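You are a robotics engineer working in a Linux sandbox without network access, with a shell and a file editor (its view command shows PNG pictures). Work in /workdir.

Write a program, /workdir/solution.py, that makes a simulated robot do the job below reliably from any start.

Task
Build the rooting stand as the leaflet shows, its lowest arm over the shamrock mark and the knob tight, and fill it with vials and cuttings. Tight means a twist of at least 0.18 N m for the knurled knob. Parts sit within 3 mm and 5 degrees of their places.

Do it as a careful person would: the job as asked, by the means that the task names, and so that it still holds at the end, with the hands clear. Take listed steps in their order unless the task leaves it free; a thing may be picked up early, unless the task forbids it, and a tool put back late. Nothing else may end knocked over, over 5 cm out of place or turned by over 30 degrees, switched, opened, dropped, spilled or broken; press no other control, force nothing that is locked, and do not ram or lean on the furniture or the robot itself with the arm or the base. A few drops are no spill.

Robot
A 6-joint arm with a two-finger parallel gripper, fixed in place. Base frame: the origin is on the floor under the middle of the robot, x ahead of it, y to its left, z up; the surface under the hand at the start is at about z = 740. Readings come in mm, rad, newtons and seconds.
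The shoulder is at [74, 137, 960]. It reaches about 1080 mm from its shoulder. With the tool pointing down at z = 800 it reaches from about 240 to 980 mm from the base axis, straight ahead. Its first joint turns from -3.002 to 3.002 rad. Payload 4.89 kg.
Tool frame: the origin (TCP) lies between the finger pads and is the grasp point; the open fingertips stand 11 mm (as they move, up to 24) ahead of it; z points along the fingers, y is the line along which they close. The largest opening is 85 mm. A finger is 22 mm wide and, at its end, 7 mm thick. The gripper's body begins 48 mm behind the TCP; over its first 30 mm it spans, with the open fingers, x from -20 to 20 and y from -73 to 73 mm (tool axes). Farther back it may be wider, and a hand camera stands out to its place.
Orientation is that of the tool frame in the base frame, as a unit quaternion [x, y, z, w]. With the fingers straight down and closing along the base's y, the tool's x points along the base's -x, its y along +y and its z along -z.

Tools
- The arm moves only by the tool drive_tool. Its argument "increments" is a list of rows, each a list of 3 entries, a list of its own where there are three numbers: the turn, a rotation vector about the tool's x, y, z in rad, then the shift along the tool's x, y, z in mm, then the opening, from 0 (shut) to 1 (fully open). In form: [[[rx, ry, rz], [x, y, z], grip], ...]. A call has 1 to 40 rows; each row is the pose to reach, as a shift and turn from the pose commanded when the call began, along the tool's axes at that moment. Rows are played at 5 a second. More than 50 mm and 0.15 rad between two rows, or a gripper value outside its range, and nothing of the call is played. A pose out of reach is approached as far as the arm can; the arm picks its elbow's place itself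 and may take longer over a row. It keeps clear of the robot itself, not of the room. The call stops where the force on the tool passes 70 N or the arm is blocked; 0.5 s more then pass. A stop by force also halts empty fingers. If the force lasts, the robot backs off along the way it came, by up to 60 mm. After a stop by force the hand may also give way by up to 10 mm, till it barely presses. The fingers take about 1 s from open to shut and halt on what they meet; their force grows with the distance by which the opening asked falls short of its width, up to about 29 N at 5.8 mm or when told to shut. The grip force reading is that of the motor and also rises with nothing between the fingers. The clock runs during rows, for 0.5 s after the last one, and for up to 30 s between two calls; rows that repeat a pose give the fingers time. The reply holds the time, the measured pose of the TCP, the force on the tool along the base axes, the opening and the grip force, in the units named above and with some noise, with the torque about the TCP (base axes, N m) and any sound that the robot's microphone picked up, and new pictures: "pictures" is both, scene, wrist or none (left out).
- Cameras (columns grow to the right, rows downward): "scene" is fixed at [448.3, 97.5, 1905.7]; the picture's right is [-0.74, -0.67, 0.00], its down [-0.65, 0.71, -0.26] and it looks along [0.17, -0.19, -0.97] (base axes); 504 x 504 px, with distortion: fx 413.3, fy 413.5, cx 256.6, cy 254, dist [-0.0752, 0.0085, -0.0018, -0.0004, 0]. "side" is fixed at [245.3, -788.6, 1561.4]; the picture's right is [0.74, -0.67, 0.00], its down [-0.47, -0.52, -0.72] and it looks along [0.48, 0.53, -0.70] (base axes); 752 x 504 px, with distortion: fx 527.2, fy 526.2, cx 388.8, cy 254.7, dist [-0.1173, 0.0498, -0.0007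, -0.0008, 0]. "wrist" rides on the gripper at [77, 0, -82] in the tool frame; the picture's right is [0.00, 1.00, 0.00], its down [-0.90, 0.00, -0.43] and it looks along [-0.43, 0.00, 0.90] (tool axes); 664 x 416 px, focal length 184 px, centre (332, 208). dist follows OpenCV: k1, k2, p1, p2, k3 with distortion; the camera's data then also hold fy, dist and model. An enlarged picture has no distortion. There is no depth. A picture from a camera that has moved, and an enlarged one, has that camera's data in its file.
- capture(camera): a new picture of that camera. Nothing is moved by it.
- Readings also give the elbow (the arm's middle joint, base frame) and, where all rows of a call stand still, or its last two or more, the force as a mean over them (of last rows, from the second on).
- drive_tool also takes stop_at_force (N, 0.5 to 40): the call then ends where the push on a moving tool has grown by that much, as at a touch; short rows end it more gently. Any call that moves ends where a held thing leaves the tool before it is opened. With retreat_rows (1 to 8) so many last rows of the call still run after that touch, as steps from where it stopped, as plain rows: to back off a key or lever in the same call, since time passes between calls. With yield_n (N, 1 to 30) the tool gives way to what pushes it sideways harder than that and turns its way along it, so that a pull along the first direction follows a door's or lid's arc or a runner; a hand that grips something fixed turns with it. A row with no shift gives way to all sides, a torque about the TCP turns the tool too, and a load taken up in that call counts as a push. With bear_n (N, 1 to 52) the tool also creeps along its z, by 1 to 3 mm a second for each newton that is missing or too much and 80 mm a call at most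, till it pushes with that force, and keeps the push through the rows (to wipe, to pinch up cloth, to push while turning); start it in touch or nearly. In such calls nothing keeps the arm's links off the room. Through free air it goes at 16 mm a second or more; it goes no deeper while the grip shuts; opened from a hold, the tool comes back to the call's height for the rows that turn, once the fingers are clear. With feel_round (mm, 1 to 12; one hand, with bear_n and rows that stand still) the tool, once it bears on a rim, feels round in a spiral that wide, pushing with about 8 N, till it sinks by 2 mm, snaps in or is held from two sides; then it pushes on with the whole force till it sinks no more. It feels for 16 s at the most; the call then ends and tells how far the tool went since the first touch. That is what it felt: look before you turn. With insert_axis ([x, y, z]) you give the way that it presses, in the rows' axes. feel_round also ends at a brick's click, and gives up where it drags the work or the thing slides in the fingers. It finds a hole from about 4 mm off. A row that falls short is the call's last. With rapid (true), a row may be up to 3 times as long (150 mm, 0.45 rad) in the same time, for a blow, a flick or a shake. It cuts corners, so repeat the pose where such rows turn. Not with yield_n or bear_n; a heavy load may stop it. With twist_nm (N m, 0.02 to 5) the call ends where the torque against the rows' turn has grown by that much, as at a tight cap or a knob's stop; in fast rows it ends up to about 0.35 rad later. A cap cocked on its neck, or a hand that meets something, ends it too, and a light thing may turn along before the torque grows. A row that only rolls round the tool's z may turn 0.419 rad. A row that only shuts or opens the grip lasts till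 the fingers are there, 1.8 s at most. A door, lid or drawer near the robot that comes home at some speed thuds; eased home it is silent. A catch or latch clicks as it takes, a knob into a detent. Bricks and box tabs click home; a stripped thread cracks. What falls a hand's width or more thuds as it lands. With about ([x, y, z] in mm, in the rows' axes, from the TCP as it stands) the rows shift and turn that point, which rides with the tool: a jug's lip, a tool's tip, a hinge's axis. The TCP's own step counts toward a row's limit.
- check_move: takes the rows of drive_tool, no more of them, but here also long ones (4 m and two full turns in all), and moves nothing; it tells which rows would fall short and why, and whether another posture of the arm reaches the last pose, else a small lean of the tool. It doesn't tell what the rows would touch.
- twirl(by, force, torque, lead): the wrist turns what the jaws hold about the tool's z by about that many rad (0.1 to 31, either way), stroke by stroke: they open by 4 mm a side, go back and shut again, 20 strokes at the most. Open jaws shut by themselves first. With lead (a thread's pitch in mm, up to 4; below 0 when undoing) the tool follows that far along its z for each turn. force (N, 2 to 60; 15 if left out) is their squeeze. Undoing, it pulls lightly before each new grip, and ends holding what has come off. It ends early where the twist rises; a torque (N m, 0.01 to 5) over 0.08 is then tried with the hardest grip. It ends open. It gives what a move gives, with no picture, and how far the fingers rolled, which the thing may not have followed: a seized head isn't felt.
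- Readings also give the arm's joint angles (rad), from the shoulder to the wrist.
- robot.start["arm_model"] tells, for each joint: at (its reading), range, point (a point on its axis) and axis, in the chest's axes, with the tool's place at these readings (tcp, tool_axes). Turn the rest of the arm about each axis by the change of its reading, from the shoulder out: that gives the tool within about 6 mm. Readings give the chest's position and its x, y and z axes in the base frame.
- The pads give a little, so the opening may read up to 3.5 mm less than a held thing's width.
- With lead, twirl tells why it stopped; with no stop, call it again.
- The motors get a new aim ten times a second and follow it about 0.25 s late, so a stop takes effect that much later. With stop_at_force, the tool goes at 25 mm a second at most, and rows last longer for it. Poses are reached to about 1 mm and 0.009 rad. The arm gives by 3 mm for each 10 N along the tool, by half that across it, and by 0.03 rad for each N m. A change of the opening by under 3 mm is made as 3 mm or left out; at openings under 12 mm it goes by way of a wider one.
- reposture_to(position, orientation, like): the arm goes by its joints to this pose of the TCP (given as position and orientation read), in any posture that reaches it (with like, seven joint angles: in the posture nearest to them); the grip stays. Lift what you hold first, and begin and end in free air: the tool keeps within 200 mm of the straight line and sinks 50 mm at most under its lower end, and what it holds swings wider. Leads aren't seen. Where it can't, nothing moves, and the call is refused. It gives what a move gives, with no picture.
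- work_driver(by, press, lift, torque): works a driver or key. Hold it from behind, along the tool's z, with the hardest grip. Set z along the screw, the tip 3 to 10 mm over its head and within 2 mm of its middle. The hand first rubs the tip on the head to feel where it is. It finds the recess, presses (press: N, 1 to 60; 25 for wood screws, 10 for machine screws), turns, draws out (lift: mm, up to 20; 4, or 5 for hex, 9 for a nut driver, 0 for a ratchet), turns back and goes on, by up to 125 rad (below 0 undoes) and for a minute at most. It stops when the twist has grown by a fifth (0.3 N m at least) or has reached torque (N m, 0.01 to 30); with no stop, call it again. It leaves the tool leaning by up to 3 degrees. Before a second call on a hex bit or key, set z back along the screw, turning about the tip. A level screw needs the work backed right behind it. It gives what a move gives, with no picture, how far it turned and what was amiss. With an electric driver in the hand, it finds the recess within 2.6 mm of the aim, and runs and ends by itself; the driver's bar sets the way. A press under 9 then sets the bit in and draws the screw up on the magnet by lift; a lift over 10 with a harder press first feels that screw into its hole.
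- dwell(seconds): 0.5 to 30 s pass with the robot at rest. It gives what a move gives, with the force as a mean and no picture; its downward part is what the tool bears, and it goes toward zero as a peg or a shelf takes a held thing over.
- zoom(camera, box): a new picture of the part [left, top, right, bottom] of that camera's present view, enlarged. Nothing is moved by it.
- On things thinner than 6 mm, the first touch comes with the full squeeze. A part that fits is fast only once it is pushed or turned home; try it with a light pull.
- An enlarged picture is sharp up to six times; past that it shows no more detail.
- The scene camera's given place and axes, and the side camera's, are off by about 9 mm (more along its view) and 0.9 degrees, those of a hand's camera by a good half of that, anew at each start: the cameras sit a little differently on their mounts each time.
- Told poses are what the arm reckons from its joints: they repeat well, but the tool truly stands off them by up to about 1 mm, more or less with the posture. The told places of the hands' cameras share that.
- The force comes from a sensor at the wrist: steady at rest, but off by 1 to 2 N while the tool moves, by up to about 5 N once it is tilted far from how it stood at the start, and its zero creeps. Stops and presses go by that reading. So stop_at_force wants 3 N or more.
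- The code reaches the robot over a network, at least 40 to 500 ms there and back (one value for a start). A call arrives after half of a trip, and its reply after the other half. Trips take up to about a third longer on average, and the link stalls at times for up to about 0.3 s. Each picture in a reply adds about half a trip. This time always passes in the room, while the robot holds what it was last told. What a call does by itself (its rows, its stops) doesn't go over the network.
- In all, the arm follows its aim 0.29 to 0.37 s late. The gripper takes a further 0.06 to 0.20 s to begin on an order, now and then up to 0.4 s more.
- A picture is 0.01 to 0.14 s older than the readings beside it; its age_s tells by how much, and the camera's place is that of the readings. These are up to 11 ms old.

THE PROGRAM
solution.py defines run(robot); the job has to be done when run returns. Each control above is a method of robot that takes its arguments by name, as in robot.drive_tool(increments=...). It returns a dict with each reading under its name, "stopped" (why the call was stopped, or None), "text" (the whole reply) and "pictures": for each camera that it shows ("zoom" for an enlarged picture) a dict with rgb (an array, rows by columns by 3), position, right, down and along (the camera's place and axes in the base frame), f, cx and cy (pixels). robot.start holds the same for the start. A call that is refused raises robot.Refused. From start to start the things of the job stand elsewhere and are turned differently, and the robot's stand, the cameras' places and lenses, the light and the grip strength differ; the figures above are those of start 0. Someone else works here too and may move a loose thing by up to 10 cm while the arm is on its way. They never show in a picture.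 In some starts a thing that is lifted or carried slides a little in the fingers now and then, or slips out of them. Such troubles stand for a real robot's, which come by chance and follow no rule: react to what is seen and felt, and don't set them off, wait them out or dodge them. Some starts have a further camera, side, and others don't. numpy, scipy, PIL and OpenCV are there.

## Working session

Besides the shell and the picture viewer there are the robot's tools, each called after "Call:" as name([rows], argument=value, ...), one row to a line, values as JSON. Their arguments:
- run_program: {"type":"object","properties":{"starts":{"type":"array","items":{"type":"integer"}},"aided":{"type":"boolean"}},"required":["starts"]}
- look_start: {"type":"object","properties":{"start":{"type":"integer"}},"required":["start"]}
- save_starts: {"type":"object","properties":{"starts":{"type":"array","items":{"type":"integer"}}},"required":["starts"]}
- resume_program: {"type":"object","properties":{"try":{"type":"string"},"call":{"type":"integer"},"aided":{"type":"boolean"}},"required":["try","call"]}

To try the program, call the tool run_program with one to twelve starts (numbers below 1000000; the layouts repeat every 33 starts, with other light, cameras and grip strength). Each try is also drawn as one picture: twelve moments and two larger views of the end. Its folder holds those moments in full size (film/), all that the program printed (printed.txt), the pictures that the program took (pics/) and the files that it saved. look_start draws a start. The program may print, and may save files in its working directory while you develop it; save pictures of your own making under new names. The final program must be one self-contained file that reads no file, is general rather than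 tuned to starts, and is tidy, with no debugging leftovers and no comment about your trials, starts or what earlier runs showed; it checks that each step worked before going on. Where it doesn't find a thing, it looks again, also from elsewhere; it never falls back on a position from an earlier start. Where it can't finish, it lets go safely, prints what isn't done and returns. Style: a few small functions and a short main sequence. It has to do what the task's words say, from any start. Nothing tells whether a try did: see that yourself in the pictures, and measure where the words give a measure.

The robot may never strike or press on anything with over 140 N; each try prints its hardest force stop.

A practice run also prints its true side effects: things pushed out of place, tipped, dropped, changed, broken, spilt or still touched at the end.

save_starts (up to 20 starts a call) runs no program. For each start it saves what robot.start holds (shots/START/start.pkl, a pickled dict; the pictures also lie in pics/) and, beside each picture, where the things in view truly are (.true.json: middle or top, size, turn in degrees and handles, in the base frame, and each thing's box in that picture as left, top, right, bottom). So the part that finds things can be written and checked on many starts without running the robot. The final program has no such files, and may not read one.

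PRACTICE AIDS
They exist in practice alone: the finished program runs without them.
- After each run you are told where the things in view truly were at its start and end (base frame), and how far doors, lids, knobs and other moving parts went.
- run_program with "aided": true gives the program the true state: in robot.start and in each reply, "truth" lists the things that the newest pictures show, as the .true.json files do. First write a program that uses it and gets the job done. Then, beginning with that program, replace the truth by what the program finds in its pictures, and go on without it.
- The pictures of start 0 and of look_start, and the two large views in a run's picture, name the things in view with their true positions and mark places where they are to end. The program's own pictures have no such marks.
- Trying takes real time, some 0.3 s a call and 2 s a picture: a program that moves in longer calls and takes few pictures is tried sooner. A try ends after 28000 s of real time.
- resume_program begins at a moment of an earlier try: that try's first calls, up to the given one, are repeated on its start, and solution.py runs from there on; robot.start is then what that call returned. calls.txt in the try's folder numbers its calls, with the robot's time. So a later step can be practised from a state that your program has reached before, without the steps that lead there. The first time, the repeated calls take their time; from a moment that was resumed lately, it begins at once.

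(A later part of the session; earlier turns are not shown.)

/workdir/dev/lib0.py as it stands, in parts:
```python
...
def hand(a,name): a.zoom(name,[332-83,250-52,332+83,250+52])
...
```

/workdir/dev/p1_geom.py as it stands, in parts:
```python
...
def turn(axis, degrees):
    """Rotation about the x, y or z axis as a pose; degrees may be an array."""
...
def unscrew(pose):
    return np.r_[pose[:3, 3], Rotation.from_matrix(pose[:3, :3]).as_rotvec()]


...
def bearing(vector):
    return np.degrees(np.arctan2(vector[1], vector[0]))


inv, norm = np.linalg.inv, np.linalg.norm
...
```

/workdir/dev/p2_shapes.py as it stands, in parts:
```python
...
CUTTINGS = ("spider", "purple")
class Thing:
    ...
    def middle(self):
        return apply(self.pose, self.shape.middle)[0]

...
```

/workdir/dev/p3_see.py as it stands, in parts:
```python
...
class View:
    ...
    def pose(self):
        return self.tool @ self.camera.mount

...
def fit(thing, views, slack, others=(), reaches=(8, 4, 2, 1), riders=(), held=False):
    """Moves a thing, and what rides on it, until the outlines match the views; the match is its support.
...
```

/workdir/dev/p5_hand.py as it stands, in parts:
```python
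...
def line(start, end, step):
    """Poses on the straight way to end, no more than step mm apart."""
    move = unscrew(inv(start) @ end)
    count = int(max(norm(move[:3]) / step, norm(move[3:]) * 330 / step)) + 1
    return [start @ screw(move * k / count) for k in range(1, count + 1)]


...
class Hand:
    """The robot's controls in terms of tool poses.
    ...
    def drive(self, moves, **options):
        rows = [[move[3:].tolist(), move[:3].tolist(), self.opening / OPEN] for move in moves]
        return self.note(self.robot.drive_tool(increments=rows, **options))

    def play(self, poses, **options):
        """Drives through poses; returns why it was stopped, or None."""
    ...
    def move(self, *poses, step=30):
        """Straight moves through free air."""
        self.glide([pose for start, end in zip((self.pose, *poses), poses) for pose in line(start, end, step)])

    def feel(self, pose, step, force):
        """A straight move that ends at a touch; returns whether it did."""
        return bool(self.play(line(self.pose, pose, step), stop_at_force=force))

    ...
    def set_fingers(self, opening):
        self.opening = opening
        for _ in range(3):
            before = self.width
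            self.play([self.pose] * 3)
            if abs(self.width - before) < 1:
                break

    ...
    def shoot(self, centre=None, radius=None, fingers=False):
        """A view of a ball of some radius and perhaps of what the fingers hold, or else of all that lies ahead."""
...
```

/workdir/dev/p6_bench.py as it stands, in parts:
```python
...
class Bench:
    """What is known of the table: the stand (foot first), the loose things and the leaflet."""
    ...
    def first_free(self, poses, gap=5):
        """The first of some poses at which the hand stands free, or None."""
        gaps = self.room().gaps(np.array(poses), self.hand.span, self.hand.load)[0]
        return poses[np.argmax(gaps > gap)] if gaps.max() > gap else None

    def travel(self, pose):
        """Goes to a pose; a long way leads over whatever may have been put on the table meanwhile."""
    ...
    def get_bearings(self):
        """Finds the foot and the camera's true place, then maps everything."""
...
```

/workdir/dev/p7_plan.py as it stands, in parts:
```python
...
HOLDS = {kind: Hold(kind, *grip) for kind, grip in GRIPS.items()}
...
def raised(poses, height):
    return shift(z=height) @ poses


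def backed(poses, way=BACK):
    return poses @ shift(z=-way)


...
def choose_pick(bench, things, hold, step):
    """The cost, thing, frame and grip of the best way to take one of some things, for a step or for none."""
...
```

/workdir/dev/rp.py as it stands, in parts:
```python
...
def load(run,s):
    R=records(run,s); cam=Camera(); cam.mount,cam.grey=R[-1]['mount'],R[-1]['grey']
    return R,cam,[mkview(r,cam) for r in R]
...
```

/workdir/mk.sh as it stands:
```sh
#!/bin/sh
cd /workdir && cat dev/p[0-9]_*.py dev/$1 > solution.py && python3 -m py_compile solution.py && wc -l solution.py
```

```bash
cd /workdir && ls runs/025_start*/cyc.jsonl && cat > dev/an.py <<'EOF'
import json,glob,sys,numpy as np
D=[]
for f in sorted(glob.glob(f'runs/{sys.argv[1]}_start*/cyc.jsonl')):
    for l in open(f):
        d=json.loads(l); d['s']=int(f.split('start')[1].split('/')[0]); D.append(d)
for d in D:
    a,b=d['log'][0],d['log'][-1]
    d['ev']=a[2] or b[2]; d['ev2']=b[2]; d['F']=b[1]; d['t']=a[3]
def tab(name,key):
    print(name,end=': ')
    for k in sorted({key(d) for d in D}):
        S=[d for d in D if key(d)==k]
        print(f"{k}: {sum(d['ev'] for d in S)}/{len(S)} ({sum(d['ev2'] for d in S)}) F{np.median([d['F'] for d in S]):.1f}",end=' | ')
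    print()
if __name__=='__main__':
    print(len(D))
    tab('prof',lambda d:d['prof']); tab('ask',lambda d:d['ask']); tab('tilt',lambda d:d['tilt']); tab('kind',lambda d:d['kind'])
    tab('dx',lambda d:round(d['off'][0]/2)*2); tab('dz',lambda d:round(d['off'][2]/2)*2); tab('dy',lambda d:round(abs(d['off'][1])*2)/2)
    tab('cut',lambda d:(d['s'],d['num'],round(d['up'],1))); tab('block',lambda d:d['block']); tab('touched',lambda d:d['touched'])
    tab('prof,ask',lambda d:(d['prof'],d['ask']))
EOF
python3 dev/an.py 025; cat runs/025_start*/printed.txt
```

```text
runs/025_start1/cyc.jsonl
runs/025_start3/cyc.jsonl
runs/025_start6/cyc.jsonl
runs/025_start7/cyc.jsonl
342
prof: 0: 11/85 (4) F1.2 | 1: 7/88 (2) F1.3 | 2: 17/92 (4) F1.5 | 3: 23/77 (2) F1.5 | 
ask: 19.5: 11/85 (3) F4.6 | 21.5: 17/77 (4) F2.4 | 23.0: 18/81 (5) F1.0 | 24.5: 12/99 (0) F0.4 | 
tilt: -108: 7/48 (3) F2.6 | -90: 9/48 (2) F1.0 | -72: 9/54 (3) F2.2 | -54: 1/6 (0) F1.1 | 54: 1/6 (0) F1.6 | 72: 9/48 (3) F1.3 | 90: 12/66 (1) F1.1 | 108: 10/66 (0) F1.0 | 
kind: purple: 27/162 (7) F1.7 | spider: 31/180 (5) F1.2 | 
dx: -4: 26/104 (7) F1.6 | -2: 11/102 (3) F1.5 | 0: 16/107 (1) F1.1 | 2: 5/29 (1) F1.4 | 
dz: -6: 7/21 (2) F2.1 | -4: 8/72 (2) F1.5 | -2: 16/77 (2) F1.5 | 0: 12/74 (3) F1.4 | 2: 13/66 (3) F1.2 | 4: 2/32 (0) F1.4 | 
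dy: 0.0: 15/82 (4) F1.8 | 0.5: 28/180 (5) F1.2 | 1.0: 15/80 (3) F1.4 | 
cut: (1, 1, 0.2): 3/18 (0) F0.7 | (1, 1, 0.3): 3/12 (1) F0.2 | (1, 2, 0.1): 3/24 (1) F2.3 | (1, 2, 0.2): 2/6 (0) F1.1 | (1, 3, 0.6): 2/12 (1) F2.0 | (3, 0, 0.1): 3/24 (1) F1.6 | (3, 0, 0.2): 1/6 (0) F1.2 | (3, 1, 0.1): 4/18 (1) F0.1 | (3, 2, 0.2): 2/6 (0) F1.4 | (6, 0, 0.1): 3/30 (0) F2.1 | (6, 1, 0.1): 2/24 (1) F3.0 | (6, 1, 0.2): 1/6 (0) F2.4 | (6, 2, 0.0): 1/18 (0) F3.4 | (6, 2, 0.1): 1/12 (1) F3.2 | (6, 3, 0.3): 1/6 (0) F3.6 | (7, 0, 0.1): 2/12 (0) F1.4 | (7, 0, 0.2): 2/18 (0) F1.1 | (7, 1, -0.0): 2/6 (1) F2.4 | (7, 1, 0.1): 5/24 (0) F0.5 | (7, 2, 0.1): 1/6 (0) F1.6 | (7, 2, 0.2): 8/24 (3) F1.1 | (7, 3, 0.1): 5/24 (1) F1.2 | (7, 3, 0.2): 1/6 (0) F0.8 | 
block: 0: 16/84 (3) F2.2 | 1: 8/72 (2) F1.4 | 2: 11/66 (1) F1.1 | 3: 12/60 (3) F1.5 | 4: 11/60 (3) F1.1 | 
touched: False: 58/342 (12) F1.4 | 
prof,ask: (0, 19.5): 1/21 (1) F4.0 | (0, 21.5): 3/15 (1) F2.1 | (0, 23.0): 5/24 (2) F1.0 | (0, 24.5): 2/25 (0) F0.4 | (1, 19.5): 2/18 (1) F5.0 | (1, 21.5): 2/24 (0) F2.8 | (1, 23.0): 3/18 (1) F0.9 | (1, 24.5): 0/28 (0) F0.5 | (2, 19.5): 5/24 (1) F4.7 | (2, 21.5): 9/23 (3) F2.0 | (2, 23.0): 2/21 (0) F1.0 | (2, 24.5): 1/24 (0) F0.4 | (3, 19.5): 3/22 (0) F4.3 | (3, 21.5): 3/15 (0) F2.4 | (3, 23.0): 8/18 (2) F1.4 | (3, 24.5): 9/22 (0) F0.1 | 
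```

```bash
cd /workdir && python3 - <<'EOF'
import sys; sys.argv=['x','025']
__name__='x'
exec(open('dev/an.py').read())
tab('n',lambda d:d['n'])
tab('first',lambda d:(d['n']==0 and d['block']==0))
for key in [(7,0),(6,0),(6,2),(3,0)]:
    print(key)
    for d in D:
        if (d['s'],d['num'])==key and d['block']<4:
            a,b=d['log']
            print(' ',d['tilt'],d['off'],'p%d'%d['prof'],d['ask'],'| %.1f/%.1f%s t%.1f | %.1f/%.1f%s t%.1f'%(a[0],a[1],'!'*a[2],a[3],b[0],b[1],'!'*b[2],b[3]))
EOF
```

```text
n: 0: 13/57 (3) F1.7 | 1: 8/57 (0) F1.1 | 2: 10/57 (2) F1.5 | 3: 10/57 (3) F1.3 | 4: 13/57 (2) F1.5 | 5: 4/57 (2) F1.3 | 
first: False: 56/328 (12) F1.3 | True: 2/14 (0) F3.2 | 
(7, 0)
  -90 [-1.8, -0.5, -4.8] p2 19.5 | 21.6/5.9 t3.7 | 21.6/5.7 t1.6
  -90 [-1.7, 0.3, 2.9] p3 24.5 | 26.0/0.0 t4.7 | 26.0/0.0 t1.6
  -90 [-3.9, -0.2, -2.3] p1 23.0 | 24.1/2.4 t1.8 | 23.5/2.6 t1.6
  -90 [0.5, -0.6, 1.4] p3 24.5 | 24.9/1.0! t4.8 | 24.9/0.7 t1.6
  -90 [1.2, 0.9, -1.1] p2 24.5 | 25.2/1.3 t2.5 | 25.2/1.4 t1.5
  -90 [-3.0, -0.6, 3.8] p1 24.5 | 25.2/0.8 t1.8 | 25.2/0.7 t1.5
  108 [-2.0, 0.3, 1.9] p2 21.5 | 21.6/3.7 t3.4 | 21.6/3.9 t1.6
  108 [-1.0, -0.4, -5.8] p2 23.0 | 23.5/2.3 t2.6 | 23.2/2.3 t1.6
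  108 [-4.1, -0.0, -2.1] p3 23.0 | 24.1/2.2 t4.7 | 23.5/1.4 t1.6
  108 [-1.5, -0.1, 0.8] p1 24.5 | 24.9/1.0 t1.8 | 24.9/0.6 t1.6
  108 [0.2, -0.7, -1.0] p3 24.5 | 25.2/2.2! t4.6 | 24.9/0.8 t1.5
  108 [0.3, -0.8, -2.1] p0 23.0 | 23.5/1.3 t2.2 | 23.2/2.3 t1.5
  90 [-1.3, 0.3, -2.5] p0 23.0 | 24.1/2.2 t2.0 | 23.5/1.2 t1.6
  90 [1.3, 0.4, -0.3] p1 21.5 | 22.4/2.4 t1.8 | 22.4/2.8 t1.6
  90 [-1.4, -1.0, -0.3] p3 21.5 | 24.1/4.7! t4.8 | 22.1/2.6 t1.5
  90 [-3.5, -0.6, -0.1] p3 24.5 | 25.5/0.1 t4.6 | 25.5/0.0 t1.6
  90 [-1.4, -0.7, -3.5] p3 24.5 | 25.5/0.1 t4.7 | 25.5/0.0 t1.6
  90 [1.5, 0.5, -1.8] p0 24.5 | 24.9/0.5 t1.9 | 24.9/0.9 t1.6
  90 [-2.3, 0.4, -0.1] p1 21.5 | 22.1/3.0 t1.8 | 22.1/3.1 t1.6
  90 [-0.5, -0.7, 3.5] p3 19.5 | 20.7/3.0 t4.9 | 20.7/4.0 t1.6
  90 [-1.6, -1.0, -2.6] p0 24.5 | 24.9/0.3 t1.9 | 24.9/0.4 t1.6
  90 [-2.9, -0.5, -1.0] p2 23.0 | 24.4/1.5! t3.1 | 24.1/0.6 t1.5
  90 [-0.7, 0.9, 2.1] p2 24.5 | 24.9/0.1 t2.4 | 24.9/0.3 t1.6
  90 [-1.1, -0.9, -3.4] p0 21.5 | 22.1/3.0 t1.9 | 22.1/2.7 t1.6
(6, 0)
  -108 [-1.9, 0.6, -4.4] p3 23.0 | 24.0/3.2 t4.5 | 24.0/2.9 t1.4
  -108 [-4.9, -0.4, 3.3] p2 23.0 | 24.0/2.3 t2.4 | 24.0/2.1 t1.5
  -108 [-0.9, 0.8, 0.5] p3 19.5 | 22.4/5.2 t4.6 | 22.4/5.4 t1.5
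  -108 [-4.3, 0.4, 1.3] p0 19.5 | 22.0/7.5 t2.5 | 22.0/7.4 t1.5
  -108 [-4.4, 0.3, -0.3] p1 24.5 | 24.8/0.7 t1.8 | 24.8/1.5 t1.5
  -108 [-2.9, -0.5, -1.5] p1 24.5 | 25.2/0.9 t1.7 | 25.2/0.4 t1.4
  -108 [-3.2, 0.3, -5.7] p3 24.5 | 25.6/1.5! t4.3 | 25.2/1.2 t1.5
  -108 [-3.2, 0.3, 3.2] p1 24.5 | 24.8/1.1 t1.6 | 24.8/1.6 t1.5
  -108 [-1.7, 0.0, 2.0] p3 23.0 | 24.4/1.4 t4.9 | 24.4/1.5 t1.4
  -108 [0.9, 0.1, -3.6] p2 19.5 | 22.0/6.9 t2.5 | 22.0/6.4 t1.4
  -108 [-0.8, 0.1, -4.0] p1 19.5 | 22.4/4.7 t2.3 | 22.4/5.6 t1.5
  -108 [1.3, -0.6, 0.3] p0 21.5 | 23.6/3.5 t1.9 | 23.6/3.4 t1.4
  72 [-0.2, 0.1, -1.5] p2 21.5 | 22.8/3.0 t2.5 | 22.8/3.5 t1.4
  72 [-4.2, -1.0, -5.6] p2 23.0 | 24.0/2.4 t2.5 | 24.0/2.1 t1.4
  72 [0.2, -0.5, -2.9] p1 23.0 | 24.0/2.2 t1.6 | 24.0/1.7 t1.5
  72 [-4.4, -0.8, -3.3] p1 23.0 | 26.8/1.3! t2.6 | 23.6/2.0 t1.5
  72 [-1.0, -0.1, -3.0] p1 19.5 | 21.6/5.7 t1.7 | 21.6/4.5 t1.4
  72 [0.2, 0.9, -0.2] p2 24.5 | 24.4/0.6 t2.6 | 24.4/0.3 t1.5
  -90 [1.5, -0.2, -3.2] p3 19.5 | 22.4/3.5 t4.8 | 22.0/3.8 t1.5
  -90 [-3.3, 0.8, 3.9] p3 24.5 | 25.2/0.0 t4.7 | 25.2/0.0 t1.4
  -90 [-2.9, 0.9, 0.9] p3 19.5 | 21.6/4.6 t4.8 | 21.6/4.6 t1.5
  -90 [-3.3, 0.0, -1.4] p1 19.5 | 22.0/4.5 t1.7 | 22.0/4.6 t1.5
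  -90 [-0.6, 0.2, 0.5] p2 23.0 | 24.0/1.6 t2.4 | 23.6/1.0 t1.5
  -90 [-4.0, -0.2, 3.2] p3 21.5 | 22.8/2.9 t4.7 | 22.4/2.4 t1.5
(6, 2)
  -72 [-2.9, 0.7, 0.2] p1 21.5 | 23.2/3.3 t1.9 | 23.2/3.1 t1.4
  -72 [-0.8, -0.1, -5.6] p1 21.5 | 23.6/2.6 t1.9 | 23.6/3.7 t1.4
  -72 [-3.3, 0.1, -4.3] p3 19.5 | 22.0/7.0 t4.8 | 22.0/6.5 t1.5
  -72 [-2.4, 0.7, -3.2] p2 19.5 | 22.0/7.4 t2.5 | 22.0/7.0 t1.4
  -72 [-1.3, 0.9, 3.3] p2 21.5 | 22.8/3.1 t2.4 | 22.8/2.5 t1.5
  -72 [-3.7, -0.6, 2.3] p2 24.5 | 24.8/0.4 t2.3 | 24.8/0.9 t1.4
  -72 [-1.5, 0.7, -2.7] p2 24.5 | 25.2/1.4 t2.2 | 25.2/1.2 t1.5
  -72 [-1.4, -0.2, 1.5] p3 21.5 | 22.8/3.8 t4.7 | 22.8/4.1 t1.5
  -72 [1.3, -0.0, 2.5] p3 23.0 | 27.2/1.3! t4.3 | 24.0/1.3 t1.4
  -72 [-2.1, -0.1, -4.9] p2 24.5 | 25.6/1.6 t2.5 | 25.2/0.8 t1.4
  -72 [-2.4, -0.9, 1.2] p1 19.5 | 22.0/5.7 t1.6 | 22.0/6.4 t1.5
  -72 [-2.5, 0.4, 1.1] p0 21.5 | 22.8/3.1 t1.8 | 22.8/3.6 t1.5
  108 [-4.5, 0.4, 0.9] p1 21.5 | 23.2/3.3 t1.6 | 23.2/3.6 t1.5
  108 [-3.8, -0.9, -3.6] p3 19.5 | 22.4/6.0 t4.5 | 22.4/6.0 t1.4
  108 [-5.0, -0.6, 2.7] p1 24.5 | 30.4/1.0 t2.7 | 25.2/1.1 t1.4
  108 [-3.3, 0.6, -1.7] p2 19.5 | 22.0/7.1 t2.5 | 22.0/6.5 t1.5
  108 [-0.1, -0.2, -4.7] p0 19.5 | 22.4/5.7 t1.9 | 22.4/5.8 t1.5
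  108 [0.3, -0.2, -1.8] p0 24.5 | 25.2/1.6 t1.9 | 25.2/0.9 t1.5
  -72 [-3.8, -0.4, 1.8] p2 19.5 | 21.6/6.9 t2.5 | 21.6/6.0 t1.5
  -72 [-1.3, -1.0, 3.8] p2 23.0 | 23.6/1.8 t2.4 | 23.6/1.0 t1.5
  -72 [-4.9, -0.0, -0.1] p0 21.5 | 23.2/2.9 t1.9 | 23.2/3.0 t1.4
  -72 [-1.6, -0.5, -3.7] p1 21.5 | 23.6/2.8 t1.8 | 23.6/3.2 t1.5
  -72 [-3.7, -0.6, -2.0] p2 21.5 | 23.2/4.1 t2.7 | 23.2/4.0 t1.5
  -72 [-2.4, 0.3, 0.2] p3 19.5 | 22.0/5.6 t5.0 | 22.0/5.6 t1.5
(3, 0)
  90 [-2.5, -0.8, -1.9] p0 19.5 | 21.7/5.2 t2.0 | 21.7/5.6 t1.6
  90 [0.5, -0.1, -5.8] p0 23.0 | 23.6/1.8 t2.0 | 23.6/1.7 t1.5
  90 [-0.5, -0.5, -2.2] p1 23.0 | 23.9/1.5 t1.8 | 23.9/0.8 t1.6
  90 [-1.8, -0.4, -3.8] p3 23.0 | 23.6/1.5 t5.5 | 23.6/2.3 t1.5
  90 [0.5, 0.5, -5.2] p3 24.5 | 24.9/0.7! t4.7 | 24.9/0.5 t1.6
  90 [-3.7, 0.5, -0.6] p2 21.5 | 22.8/2.6 t2.6 | 22.8/2.3 t1.5
  90 [-0.4, -0.9, 1.7] p0 19.5 | 21.3/3.8 t2.0 | 21.3/4.0 t1.5
  90 [-3.6, -0.7, 0.2] p1 23.0 | 23.6/1.6 t2.4 | 23.6/1.2 t1.6
  90 [-0.1, 0.6, 2.6] p1 24.5 | 24.9/1.2 t1.8 | 24.9/0.4 t1.6
  90 [-2.7, 0.2, 2.0] p0 24.5 | 24.9/0.7 t1.9 | 24.9/0.5 t1.6
  90 [-0.9, -0.6, 0.4] p2 19.5 | 21.3/5.8 t2.8 | 21.3/5.5 t1.6
  90 [-1.4, -0.6, 2.2] p1 24.5 | 24.9/0.3 t2.0 | 24.9/0.1 t1.6
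  90 [-2.4, -0.8, 0.1] p3 19.5 | 21.7/4.1 t9.8 | 21.7/3.5 t1.6
  90 [-4.8, -0.2, 3.4] p2 23.0 | 23.6/0.9 t2.6 | 23.6/1.1 t1.6
  90 [-3.6, 0.3, -1.2] p0 23.0 | 23.9/1.8 t2.0 | 23.9/1.5 t1.6
  90 [1.2, 0.7, -3.6] p0 23.0 | 23.9/2.0 t2.7 | 23.9/1.0 t1.6
  90 [-3.7, -0.6, -0.8] p3 21.5 | 22.8/2.2 t5.3 | 22.8/2.4 t1.7
  90 [-4.8, 0.1, -2.6] p1 19.5 | 21.7/5.4 t2.0 | 21.3/5.7 t1.6
  72 [0.6, -0.2, -3.2] p3 19.5 | 21.7/4.8 t5.2 | 21.7/4.7 t1.5
  72 [-3.9, 0.8, -3.3] p0 24.5 | 25.6/1.8! t2.4 | 25.3/0.5 t1.6
  72 [0.6, 0.0, -2.7] p0 21.5 | 22.8/2.2 t2.7 | 22.8/2.1 t1.6
  72 [-2.0, 0.5, -2.8] p2 23.0 | 23.6/1.6 t2.8 | 23.6/1.3 t1.6
  72 [0.9, -0.7, 1.5] p2 23.0 | 23.6/1.3 t2.8 | 23.6/1.1 t1.5
  72 [-0.0, -0.2, -2.4] p0 24.5 | 24.9/0.8 t2.0 | 24.3/0.6 t1.6
```

```bash
cd /workdir && for s in 1 3 6 7; do grep " map " runs/025_start$s/trace.txt | grep -o "\[\(spider\|purple\) \[[^]]*\]" | tr '\n' ' '; echo; done; python3 - <<'EOF'
import sys; sys.argv=['x','025']
__name__='x'
exec(open('dev/an.py').read())
base={p:np.median([d['t'] for d in D if d['prof']==p]) for p in range(4)}
for key in sorted({(d['s'],d['num']) for d in D}):
    S=[d for d in D if (d['s'],d['num'])==key]
    print(key,S[0]['kind'],len(S),'maxF %.1f'%max(d['F'] for d in S),end=': ')
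    for i,d in enumerate(S):
        a,b=d['log']
        if d['ev'] or a[0]>d['ask']+3.3 or a[1]>8: print('#%d p%d %.1f:%.1f/%.1f%s,%.1f/%.1f%s;'%(i,d['prof'],d['ask'],a[0],a[1],'!'*a[2],b[0],b[1],'!'*b[2]),end=' ')
    print()
    print('    dent', ' '.join('%.1f'%(26-d['log'][1][0]-d['F']/1.6) for d in S))
EOF
```

```text
[purple [370.0, 151.0, 756.0] [spider [340.0, 206.0, 758.0] [spider [636.0, 242.0, 756.0] [purple [511.0, 479.0, 771.0] 
[purple [856.0, 466.0, 756.0] [spider [773.0, 109.0, 757.0] [spider [801.0, 586.0, 755.0] [purple [655.0, 383.0, 773.0] 
[purple [903.0, -202.0, 756.0] [spider [382.0, -117.0, 757.0] [purple [759.0, 189.0, 755.0] [spider [293.0, -149.0, 761.0] 
[spider [891.0, 256.0, 756.0] [purple [485.0, 409.0, 755.0] [purple [850.0, 403.0, 756.0] [spider [556.0, 190.0, 757.0] 
(1, 1) spider 30 maxF 3.5: #0 p2 19.5:19.9/3.5!,19.7/1.3; #13 p0 21.5:22.3/3.1!,22.1/0.9; #14 p1 21.5:29.5/1.4!,22.1/0.6; #20 p1 19.5:20.9/4.5!,19.9/1.9; #21 p0 19.5:21.1/4.1!,20.9/2.7!; #22 p3 19.5:20.4/4.3!,19.7/1.3; 
    dent 5.5 2.5 3.9 3.9 1.4 3.9 1.4 0.8 0.8 1.5 3.2 3.5 2.4 3.3 3.5 3.2 3.8 1.2 3.0 1.3 4.9 3.4 5.5 1.5 3.9 5.6 4.4 2.5 4.3 5.7
(1, 2) spider 30 maxF 10.4: #3 p2 19.5:21.1/8.2,21.1/8.3; #4 p0 24.5:27.6/1.3!,24.7/1.2; #5 p0 19.5:21.1/8.9,21.1/7.9; #6 p1 19.5:19.9/24.2,22.1/10.4!; #16 p3 19.5:22.3/7.8!,20.4/2.9; #27 p2 19.5:21.1/6.4!,20.4/3.3; #29 p1 21.5:24.5/1.6!,22.1/1.2; 
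    dent 0.8 0.4 0.1 -0.3 0.6 -0.0 -2.6 2.4 2.4 3.0 3.0 3.2 2.6 3.4 2.4 3.2 3.8 0.1 1.2 3.1 3.7 1.5 3.5 4.3 2.0 3.8 4.0 3.5 4.5 3.1
(1, 3) purple 12 maxF 5.0: #2 p3 23.0:24.0/1.9,24.5/2.8!; #8 p0 23.0:23.5/0.3!,23.5/0.2; 
    dent 0.6 0.6 -0.2 1.5 1.8 1.1 1.0 2.1 2.4 2.4 2.7 3.2
(3, 0) purple 30 maxF 5.7: #4 p3 24.5:24.9/0.7!,24.9/0.5; #19 p0 24.5:25.6/1.8!,25.3/0.5; #24 p2 24.5:24.9/0.0!,25.3/0.5; #26 p0 23.0:24.3/2.3!,23.6/2.0!; 
    dent 0.8 1.3 1.6 1.0 0.8 1.8 2.2 1.6 0.9 0.8 1.3 1.0 2.1 1.7 1.2 1.5 1.7 1.1 1.4 0.4 1.9 1.6 1.7 1.3 0.4 1.6 1.1 1.6 0.7 2.5
(3, 1) spider 18 maxF 5.9: #3 p3 24.5:26.0/4.1!,24.9/1.3; #5 p3 23.0:19.9/0.1,23.2/0.0!; #6 p0 21.5:22.0/0.3!,22.0/0.6; #12 p3 19.5:23.2/0.9!,19.9/2.3; 
    dent 1.0 0.5 0.5 0.3 1.5 2.8 3.6 1.1 -0.1 4.6 2.1 1.7 4.7 1.0 3.1 3.1 1.1 1.7
(3, 2) spider 6 maxF 5.0: #1 p3 24.5:24.9/0.3!,24.9/0.5; #3 p3 24.5:24.9/1.6!,24.3/0.7; 
    dent 1.2 0.8 0.2 1.3 1.2 1.3
(6, 0) purple 30 maxF 7.4: #6 p3 24.5:25.6/1.5!,25.2/1.2; #15 p1 23.0:26.8/1.3!,23.6/2.0; #28 p3 23.0:30.8/0.8!,23.2/1.5; 
    dent 0.2 0.7 0.2 -0.6 0.3 0.6 0.1 0.2 0.7 0.0 0.1 0.3 1.0 0.7 0.9 1.1 1.6 1.4 1.6 0.8 1.5 1.1 1.8 2.1 1.9 1.3 1.2 2.2 1.9 1.8
(6, 1) spider 30 maxF 6.8: #4 p3 23.0:24.8/1.9!,23.6/1.5; #18 p3 24.5:26.0/1.2!,24.8/1.0; #22 p1 23.0:26.0/0.2,25.2/4.1!; 
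    dent 0.3 0.6 -0.2 0.2 1.5 0.6 0.7 -0.1 -0.1 0.6 -0.2 0.1 0.3 0.1 -0.3 0.2 0.1 0.2 0.6 0.5 0.6 0.5 -1.8 0.9 -0.1 0.5 0.7 0.1 0.4 1.1
(6, 2) purple 30 maxF 7.0: #8 p3 23.0:27.2/1.3!,24.0/1.3; #14 p1 24.5:30.4/1.0,25.2/1.1; #24 p0 23.0:24.0/2.5,27.6/0.7!; 
    dent 0.9 0.1 -0.1 -0.4 1.6 0.6 0.1 0.6 1.2 0.3 0.0 0.9 0.6 -0.1 0.1 -0.1 -0.0 0.2 0.6 1.8 0.9 0.4 0.3 0.5 -2.0 1.1 1.1 1.4 0.9 1.2
(6, 3) spider 6 maxF 6.4: #1 p3 24.5:25.2/1.2!,24.8/1.4; 
    dent 0.3 0.3 0.6 0.4 0.0 0.6
(7, 0) spider 30 maxF 5.7: #3 p3 24.5:24.9/1.0!,24.9/0.7; #10 p3 24.5:25.2/2.2!,24.9/0.8; #14 p3 21.5:24.1/4.7!,22.1/2.6; #21 p2 23.0:24.4/1.5!,24.1/0.6; 
    dent 0.8 0.0 0.9 0.7 -0.1 0.4 2.0 1.4 1.6 0.7 0.6 1.4 1.8 1.9 2.3 0.5 0.5 0.5 2.0 2.8 0.9 1.5 0.9 2.2 1.5 2.4 2.5 1.9 2.6 1.9
(7, 1) purple 30 maxF 6.7: #1 p3 23.0:26.0/6.0!,24.4/1.7; #3 p2 21.5:27.2/1.5!,23.5/5.4!; #6 p2 21.5:24.1/5.4!,22.4/2.6; #14 p3 23.0:26.3/0.9!,24.1/0.2; #18 p2 21.5:23.5/4.8!,22.4/2.0; #21 p0 23.0:24.4/1.2!,23.2/0.9; #22 p2 19.5:21.6/5.0!,20.4/1.7; 
    dent 0.5 0.5 0.5 -0.9 0.4 1.7 2.0 2.0 2.2 0.5 1.1 0.9 3.3 1.5 1.8 1.0 0.5 3.5 2.4 2.0 1.4 2.2 4.5 4.5 2.4 2.8 3.7 1.6 1.6 2.5
(7, 2) purple 30 maxF 6.4: #0 p2 21.5:23.2/3.8!,22.4/1.5; #10 p2 21.5:24.1/1.3!,23.5/1.5!; #12 p2 21.5:23.5/3.3!,23.5/3.1!; #14 p1 23.0:24.9/1.2!,24.1/0.1; #22 p3 21.5:26.0/0.5!,22.4/1.9; #26 p2 21.5:23.5/4.3!,22.4/1.0; #27 p2 19.5:29.7/0.1!,22.4/6.4!; #28 p2 19.5:20.7/2.4!,20.4/2.3; #29 p3 21.5:22.1/1.8!,22.1/0.6; 
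    dent 2.7 1.4 1.7 1.2 2.4 2.9 0.9 1.0 0.4 1.9 1.6 2.8 0.6 1.6 1.8 2.1 1.1 1.9 1.2 0.4 2.5 1.0 2.4 1.8 0.8 2.2 3.0 -0.4 4.2 3.5
(7, 3) spider 30 maxF 4.4: #1 p2 21.5:26.9/1.2!,22.4/1.8; #4 p3 23.0:29.7/0.6!,23.2/0.9; #12 p0 23.0:27.7/0.8!,23.5/0.5; #13 p2 23.0:23.2/0.2!,23.5/0.8; #23 p0 21.5:23.2/2.6!,22.7/1.8!; #25 p2 21.5:22.1/0.1!,22.1/0.4; 
    dent 1.2 2.5 1.2 2.6 2.2 1.1 3.9 3.0 1.0 3.1 2.4 1.6 2.2 2.0 2.8 2.1 2.9 1.1 2.6 1.4 1.9 3.1 1.0 2.2 3.4 3.6 4.4 2.4 4.1 1.0
```

```bash
cd /workdir && cat > dev/main_exp.py <<'EOF'


def run(robot):
    global _BENCH
    import json
    bench = _BENCH = Bench(Hand(robot)); hand = bench.hand
    bench.get_bearings()
    rng = np.random.default_rng(int(abs(robot.start["position"][0]) * 10))
    out = open("cyc.jsonl", "w")
    zero = [0., 0., 0.]
    for num, thing in enumerate([t for t in bench.loose if t.kind in CUTTINGS]):
        hold = HOLDS[thing.kind]; ask = (24.0, 24.6)[num % 2]
        for n in range(7):
          try:
            _, t, frame, grip = choose_pick(bench, [thing], hold, None)
            if t is None: break
            thing.pose = frame; hand.opening = hold.opening
            bench.travel(backed(thing.pose @ grip))
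            fit(thing, [hand.shoot(thing.middle, 60)], (8, 8, 3, 15, 15, 15), bench.things, (8, 6, 3, 2, 1))
            if thing.support < .5: hand.move(backed(hand.pose)); break
            tool = thing.pose @ grip
            hand.move(backed(tool, 15), step=15); hand.feel(tool, 4, 5)
            t0 = hand.drive([np.zeros(6)])["clock"]
            hand.opening = ask
            r = hand.drive([np.zeros(6)] * 2)
            log = [hand.width, hand.squeeze, bool(r["stopped"]), round(r["clock"] - t0, 2)]
            start = hand.pose; load = Thing(thing.kind, inv(hand.pose) @ thing.pose)
            s1 = hand.play(line(start, raised(start, 45), 5), stop_at_force=12)
            log += [hand.width, hand.squeeze, bool(s1)]
            a = fit(Thing(thing.kind, hand.pose @ load.pose), [hand.shoot(hand.pose[:3, 3], 30, True)], (3, .3, 3, .5, 8, .5), reaches=(5, 3, 2, 1), held=True)
            p1 = inv(hand.pose) @ a.pose
            s2 = None
            if a.support > .4:
                high = bench.first_free([raised(start, 150) @ turn("y", k) for k in (60, -60, 40, -40, 0)], 20)
                if high is not None:
                    way = [raised(start, 45), raised(start, 150), high, raised(start, 150), raised(start, 45)]
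                    s2 = hand.play([p for x, y in zip(way, way[1:]) for p in line(x, y, 45)] + [way[-1]] * 2)
                    if s2: hand.play(line(hand.pose, way[-1], 30))
            b = fit(Thing(thing.kind, hand.pose @ p1), [hand.shoot(hand.pose[:3, 3], 30, True)], (3, .3, 3, .5, 8, .5), reaches=(5, 3, 2, 1), held=True)
            p2 = inv(hand.pose) @ b.pose
            d1, d2 = unscrew(inv(load.pose) @ p1), unscrew(inv(p1) @ p2)
            out.write(json.dumps(dict(num=num, kind=thing.kind, at=thing.middle.round().tolist(), n=n, tilt=round(bearing([-grip[2, 2], grip[2, 0]])), ask=ask, log=log, s2=str(s2)[:60], end=[hand.width, hand.squeeze],
                 a=[a.support, norm(d1[:3]), np.degrees(norm(d1[3:]))], b=[b.support, norm(d2[:3]), np.degrees(norm(d2[3:]))])) + "\n"); out.flush()
            hand.play(line(hand.pose, raised(start, 1), 5), stop_at_force=4)
            hand.set_fingers(40)
            hand.move(backed(hand.pose), step=15)
          except Setback as e:
            print(e)
EOF
./mk.sh main_exp.py
```

```text
1491 solution.py
```

Call:
run_program(starts=[1,7,13,14])

```text
start 1: the program crashed; ended at 442 s after 226 calls; force stops 0; side effects: rs cutting1 broken; picture: runs/026_start1/film.png
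truly, at the start (base frame, mm): marble foot middle [199.0, 443.0, 838.0], turned 59.0 degrees; foot collar middle [-70.0, 802.0, 746.0], turned -43.0 degrees; long sleeve middle [270.0, 577.0, 760.0], turned -51.0 degrees; oak arm middle [106.0, 772.0, 746.0], turned 134.0 degrees; spacer ring middle [151.0, 678.0, 748.0], turned -129.0 degrees; oak arm middle [36.0, 490.0, 746.0], turned -149.0 degrees; spacer ring middle [283.0, 828.0, 748.0], turned 69.0 degrees; oak arm middle [150.0, 841.0, 746.0], turned -60.0 degrees; spacer ring middle [54.0, 625.0, 748.0], turned 68.0 degrees; oak arm middle [301.0, 964.0, 746.0], turned -161.0 degrees; top washer middle [224.0, 749.0, 744.0], turned -156.0 degrees; blue vial middle [542.0, 185.0, 776.0], turned -3.0 degrees; spider plantlet middle [338.0, 206.0, 754.0], turned 149.0 degrees; blue vial middle [715.0, 416.0, 776.0], turned -77.0 degrees; purple cutting middle [508.0, 477.0, 770.0], turned -124.0 degrees; blue vial middle [383.0, 619.0, 776.0], turned 111.0 degrees
truly, at the end (base frame, mm): marble foot middle [199.0, 443.0, 838.0], turned 59.0 degrees; foot collar middle [-70.0, 802.0, 746.0], turned -43.0 degrees; long sleeve middle [270.0, 577.0, 760.0], turned -51.0 degrees; oak arm middle [106.0, 772.0, 746.0], turned 134.0 degrees; spacer ring middle [151.0, 678.0, 748.0], turned -129.0 degrees; oak arm middle [36.0, 490.0, 746.0], turned -149.0 degrees; spacer ring middle [283.0, 828.0, 748.0], turned 69.0 degrees; oak arm middle [150.0, 841.0, 746.0], turned -60.0 degrees; spacer ring middle [54.0, 625.0, 748.0], turned 68.0 degrees; oak arm middle [301.0, 964.0, 746.0], turned -161.0 degrees; top washer middle [224.0, 749.0, 744.0], turned -156.0 degrees; blue vial middle [542.0, 185.0, 776.0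], turned -3.0 degrees; spider plantlet middle [338.0, 206.0, 754.0], turned 149.0 degrees; blue vial middle [715.0, 416.0, 776.0], turned -77.0 degrees; purple cutting middle [510.0, 471.0, 770.0], turned -117.0 degrees; blue vial middle [383.0, 619.0, 776.0], turned 111.0 degrees
Traceback (most recent call last):
  File "solution.py", line 1480, in run
    s2 = hand.play([p for x, y in zip(way, way[1:]) for p in line(x, y, 45)] + [way[-1]] * 2)
  File "solution.py", line 739, in play
    idle, reply = self.force, self.drive(moves, **options)
                              ~~~~~~~~~~^^^^^^^^^^^^^^^^^^
  File "solution.py", line 732, in drive
    return self.note(self.robot.drive_tool(increments=rows, **options))
                     ~~~~~~~~~~~~~~~~~~~~~^^^^^^^^^^^^^^^^^^^^^^^^^^^^
Refused: row 1 steps farther than a row can; nothing moved

start 7: the program ran to its end; ended at 743 s after 356 calls; force stops 0; side effects: none; picture: runs/026_start7/film.png
truly, at the start (base frame, mm): marble foot middle [310.0, 432.0, 838.0], turned -74.0 degrees; foot collar middle [473.0, 651.0, 746.0], turned 151.0 degrees; long sleeve middle [73.0, 591.0, 760.0], turned 179.0 degrees; oak arm middle [40.0, 729.0, 746.0], turned 137.0 degrees; spacer ring middle [528.0, 612.0, 748.0], turned -177.0 degrees; oak arm middle [213.0, 684.0, 746.0], turned -8.0 degrees; spacer ring middle [333.0, 882.0, 748.0], turned 75.0 degrees; oak arm middle [371.0, 786.0, 746.0], turned -61.0 degrees; spacer ring middle [327.0, 650.0, 748.0], turned -101.0 degrees; oak arm middle [189.0, 926.0, 746.0], turned -92.0 degrees; top washer middle [385.0, 570.0, 744.0], turned -106.0 degrees; blue vial middle [481.0, 487.0, 776.0], turned -49.0 degrees; spider plantlet middle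 [890.0, 257.0, 753.0], turned -126.0 degrees; blue vial middle [473.0, 210.0, 776.0], turned -106.0 degrees; purple cutting middle [484.0, 408.0, 757.0], turned 160.0 degrees; blue vial middle [548.0, 501.0, 776.0], turned 149.0 degrees
truly, at the end (base frame, mm): marble foot middle [310.0, 432.0, 838.0], turned -74.0 degrees; foot collar middle [473.0, 651.0, 746.0], turned 151.0 degrees; long sleeve middle [73.0, 591.0, 760.0], turned 179.0 degrees; oak arm middle [40.0, 729.0, 746.0], turned 137.0 degrees; spacer ring middle [528.0, 612.0, 748.0], turned -177.0 degrees; oak arm middle [213.0, 684.0, 746.0], turned -8.0 degrees; spacer ring middle [333.0, 882.0, 748.0], turned 75.0 degrees; oak arm middle [371.0, 786.0, 746.0], turned -61.0 degrees; spacer ring middle [327.0, 650.0, 748.0], turned -101.0 degrees; oak arm middle [189.0, 926.0, 746.0], turned -92.0 degrees; top washer middle [385.0, 570.0, 744.0], turned -106.0 degrees; blue vial middle [481.0, 487.0, 776.0], turned -49.0 degrees; spider plantlet middle [892.0, 254.0, 753.0], turned -124.0 degrees; blue vial middle [473.0, 210.0, 776.0], turned -106.0 degrees; purple cutting middle [489.0, 412.0, 757.0], turned 161.0 degrees; blue vial middle [548.0, 501.0, 776.0], turned 149.0 degrees

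start 13: the program crashed; ended at 559 s after 304 calls; force stops 0; side effects: rs cutting3 is still touched; picture: runs/026_start13/film.png
truly, at the start (base frame, mm): marble foot middle [388.0, 520.0, 838.0], turned -51.0 degrees; foot collar middle [372.0, 356.0, 746.0], turned -41.0 degrees; long sleeve middle [473.0, 632.0, 760.0], turned -48.0 degrees; oak arm middle [200.0, 546.0, 746.0], turned -134.0 degrees; spacer ring middle [296.0, 684.0, 748.0], turned 12.0 degrees; oak arm middle [59.0, 733.0, 746.0], turned -48.0 degrees; spacer ring middle [359.0, 904.0, 748.0], turned 41.0 degrees; oak arm middle [168.0, 757.0, 746.0], turned -23.0 degrees; spacer ring middle [307.0, 801.0, 748.0], turned -149.0 degrees; oak arm middle [208.0, 870.0, 746.0], turned 143.0 degrees; top washer middle [429.0, 669.0, 744.0], turned -89.0 degrees; blue vial middle [386.0, 271.0, 776.0], turned 44.0 degrees; spider plantlet middle [490.0, 215.0, 753.0], turned 5.0 degrees; blue vial middle [688.0, 455.0, 776.0], turned -29.0 degrees; purple cutting middle [804.0, 587.0, 757.0], turned 172.0 degrees; blue vial middle [353.0, 228.0, 776.0], turned -47.0 degrees
truly, at the end (base frame, mm): marble foot middle [388.0, 520.0, 838.0], turned -51.0 degrees; foot collar middle [372.0, 356.0, 746.0], turned -41.0 degrees; long sleeve middle [473.0, 632.0, 760.0], turned -48.0 degrees; oak arm middle [200.0, 546.0, 746.0], turned -134.0 degrees; spacer ring middle [296.0, 684.0, 748.0], turned 12.0 degrees; oak arm middle [59.0, 733.0, 746.0], turned -48.0 degrees; spacer ring middle [359.0, 904.0, 748.0], turned 41.0 degrees; oak arm middle [168.0, 757.0, 746.0], turned -23.0 degrees; spacer ring middle [307.0, 801.0, 748.0], turned -149.0 degrees; oak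 arm middle [208.0, 870.0, 746.0], turned 143.0 degrees; top washer middle [429.0, 669.0, 744.0], turned -89.0 degrees; blue vial middle [386.0, 271.0, 776.0], turned 44.0 degrees; spider plantlet middle [489.0, 222.0, 753.0], turned 19.0 degrees; blue vial middle [688.0, 455.0, 776.0], turned -29.0 degrees; purple cutting middle [804.0, 587.0, 757.0], turned 172.0 degrees; blue vial middle [353.0, 228.0, 776.0], turned -47.0 degrees
Traceback (most recent call last):
  File "solution.py", line 1480, in run
    s2 = hand.play([p for x, y in zip(way, way[1:]) for p in line(x, y, 45)] + [way[-1]] * 2)
  File "solution.py", line 739, in play
    idle, reply = self.force, self.drive(moves, **options)
                              ~~~~~~~~~~^^^^^^^^^^^^^^^^^^
  File "solution.py", line 732, in drive
    return self.note(self.robot.drive_tool(increments=rows, **options))
                     ~~~~~~~~~~~~~~~~~~~~~^^^^^^^^^^^^^^^^^^^^^^^^^^^^
Refused: row 1 steps farther than a row can; nothing moved

start 14: the program crashed; ended at 139 s after 65 calls; force stops 0; side effects: rs cutting0 is still touched; picture: runs/026_start14/film.png
truly, at the start (base frame, mm): marble foot middle [735.0, -323.0, 838.0], turned -126.0 degrees; foot collar middle [648.0, -157.0, 746.0], turned -54.0 degrees; long sleeve middle [903.0, 105.0, 760.0], turned -61.0 degrees; oak arm middle [736.0, -76.0, 746.0], turned -122.0 degrees; spacer ring middle [916.0, -214.0, 748.0], turned -149.0 degrees; oak arm middle [870.0, 6.0, 746.0], turned 122.0 degrees; spacer ring middle [783.0, 84.0, 748.0], turned -38.0 degrees; oak arm middle [977.0, -84.0, 746.0], turned 175.0 degrees; spacer ring middle [546.0, -69.0, 748.0], turned -67.0 degrees; oak arm middle [1087.0, -296.0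, 746.0], turned -45.0 degrees; top washer middle [799.0, -196.0, 744.0], turned 180.0 degrees; blue vial middle [573.0, -565.0, 776.0], turned -146.0 degrees; spider plantlet middle [435.0, -418.0, 773.0], turned 62.0 degrees; blue vial middle [362.0, -589.0, 776.0], turned 73.0 degrees; purple cutting middle [277.0, -413.0, 757.0], turned -50.0 degrees; blue vial middle [628.0, -227.0, 776.0], turned -134.0 degrees
truly, at the end (base frame, mm): marble foot middle [735.0, -323.0, 838.0], turned -126.0 degrees; foot collar middle [648.0, -157.0, 746.0], turned -54.0 degrees; long sleeve middle [903.0, 105.0, 760.0], turned -61.0 degrees; oak arm middle [736.0, -76.0, 746.0], turned -122.0 degrees; spacer ring middle [916.0, -214.0, 748.0], turned -149.0 degrees; oak arm middle [870.0, 6.0, 746.0], turned 122.0 degrees; spacer ring middle [783.0, 84.0, 748.0], turned -38.0 degrees; oak arm middle [977.0, -84.0, 746.0], turned 175.0 degrees; spacer ring middle [546.0, -69.0, 748.0], turned -67.0 degrees; oak arm middle [1087.0, -296.0, 746.0], turned -45.0 degrees; top washer middle [799.0, -196.0, 744.0], turned 180.0 degrees; blue vial middle [573.0, -565.0, 776.0], turned -146.0 degrees; spider plantlet middle [436.0, -418.0, 777.0], turned 60.0 degrees; blue vial middle [362.0, -589.0, 776.0], turned 73.0 degrees; purple cutting middle [277.0, -413.0, 757.0], turned -50.0 degrees; blue vial middle [628.0, -227.0, 776.0], turned -134.0 degrees
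Traceback (most recent call last):
  File "solution.py", line 1480, in run
    s2 = hand.play([p for x, y in zip(way, way[1:]) for p in line(x, y, 45)] + [way[-1]] * 2)
  File "solution.py", line 739, in play
    idle, reply = self.force, self.drive(moves, **options)
                              ~~~~~~~~~~^^^^^^^^^^^^^^^^^^
  File "solution.py", line 732, in drive
    return self.note(self.robot.drive_tool(increments=rows, **options))
                     ~~~~~~~~~~~~~~~~~~~~~^^^^^^^^^^^^^^^^^^^^^^^^^^^^
Refused: row 1 steps farther than a row can; nothing moved
```

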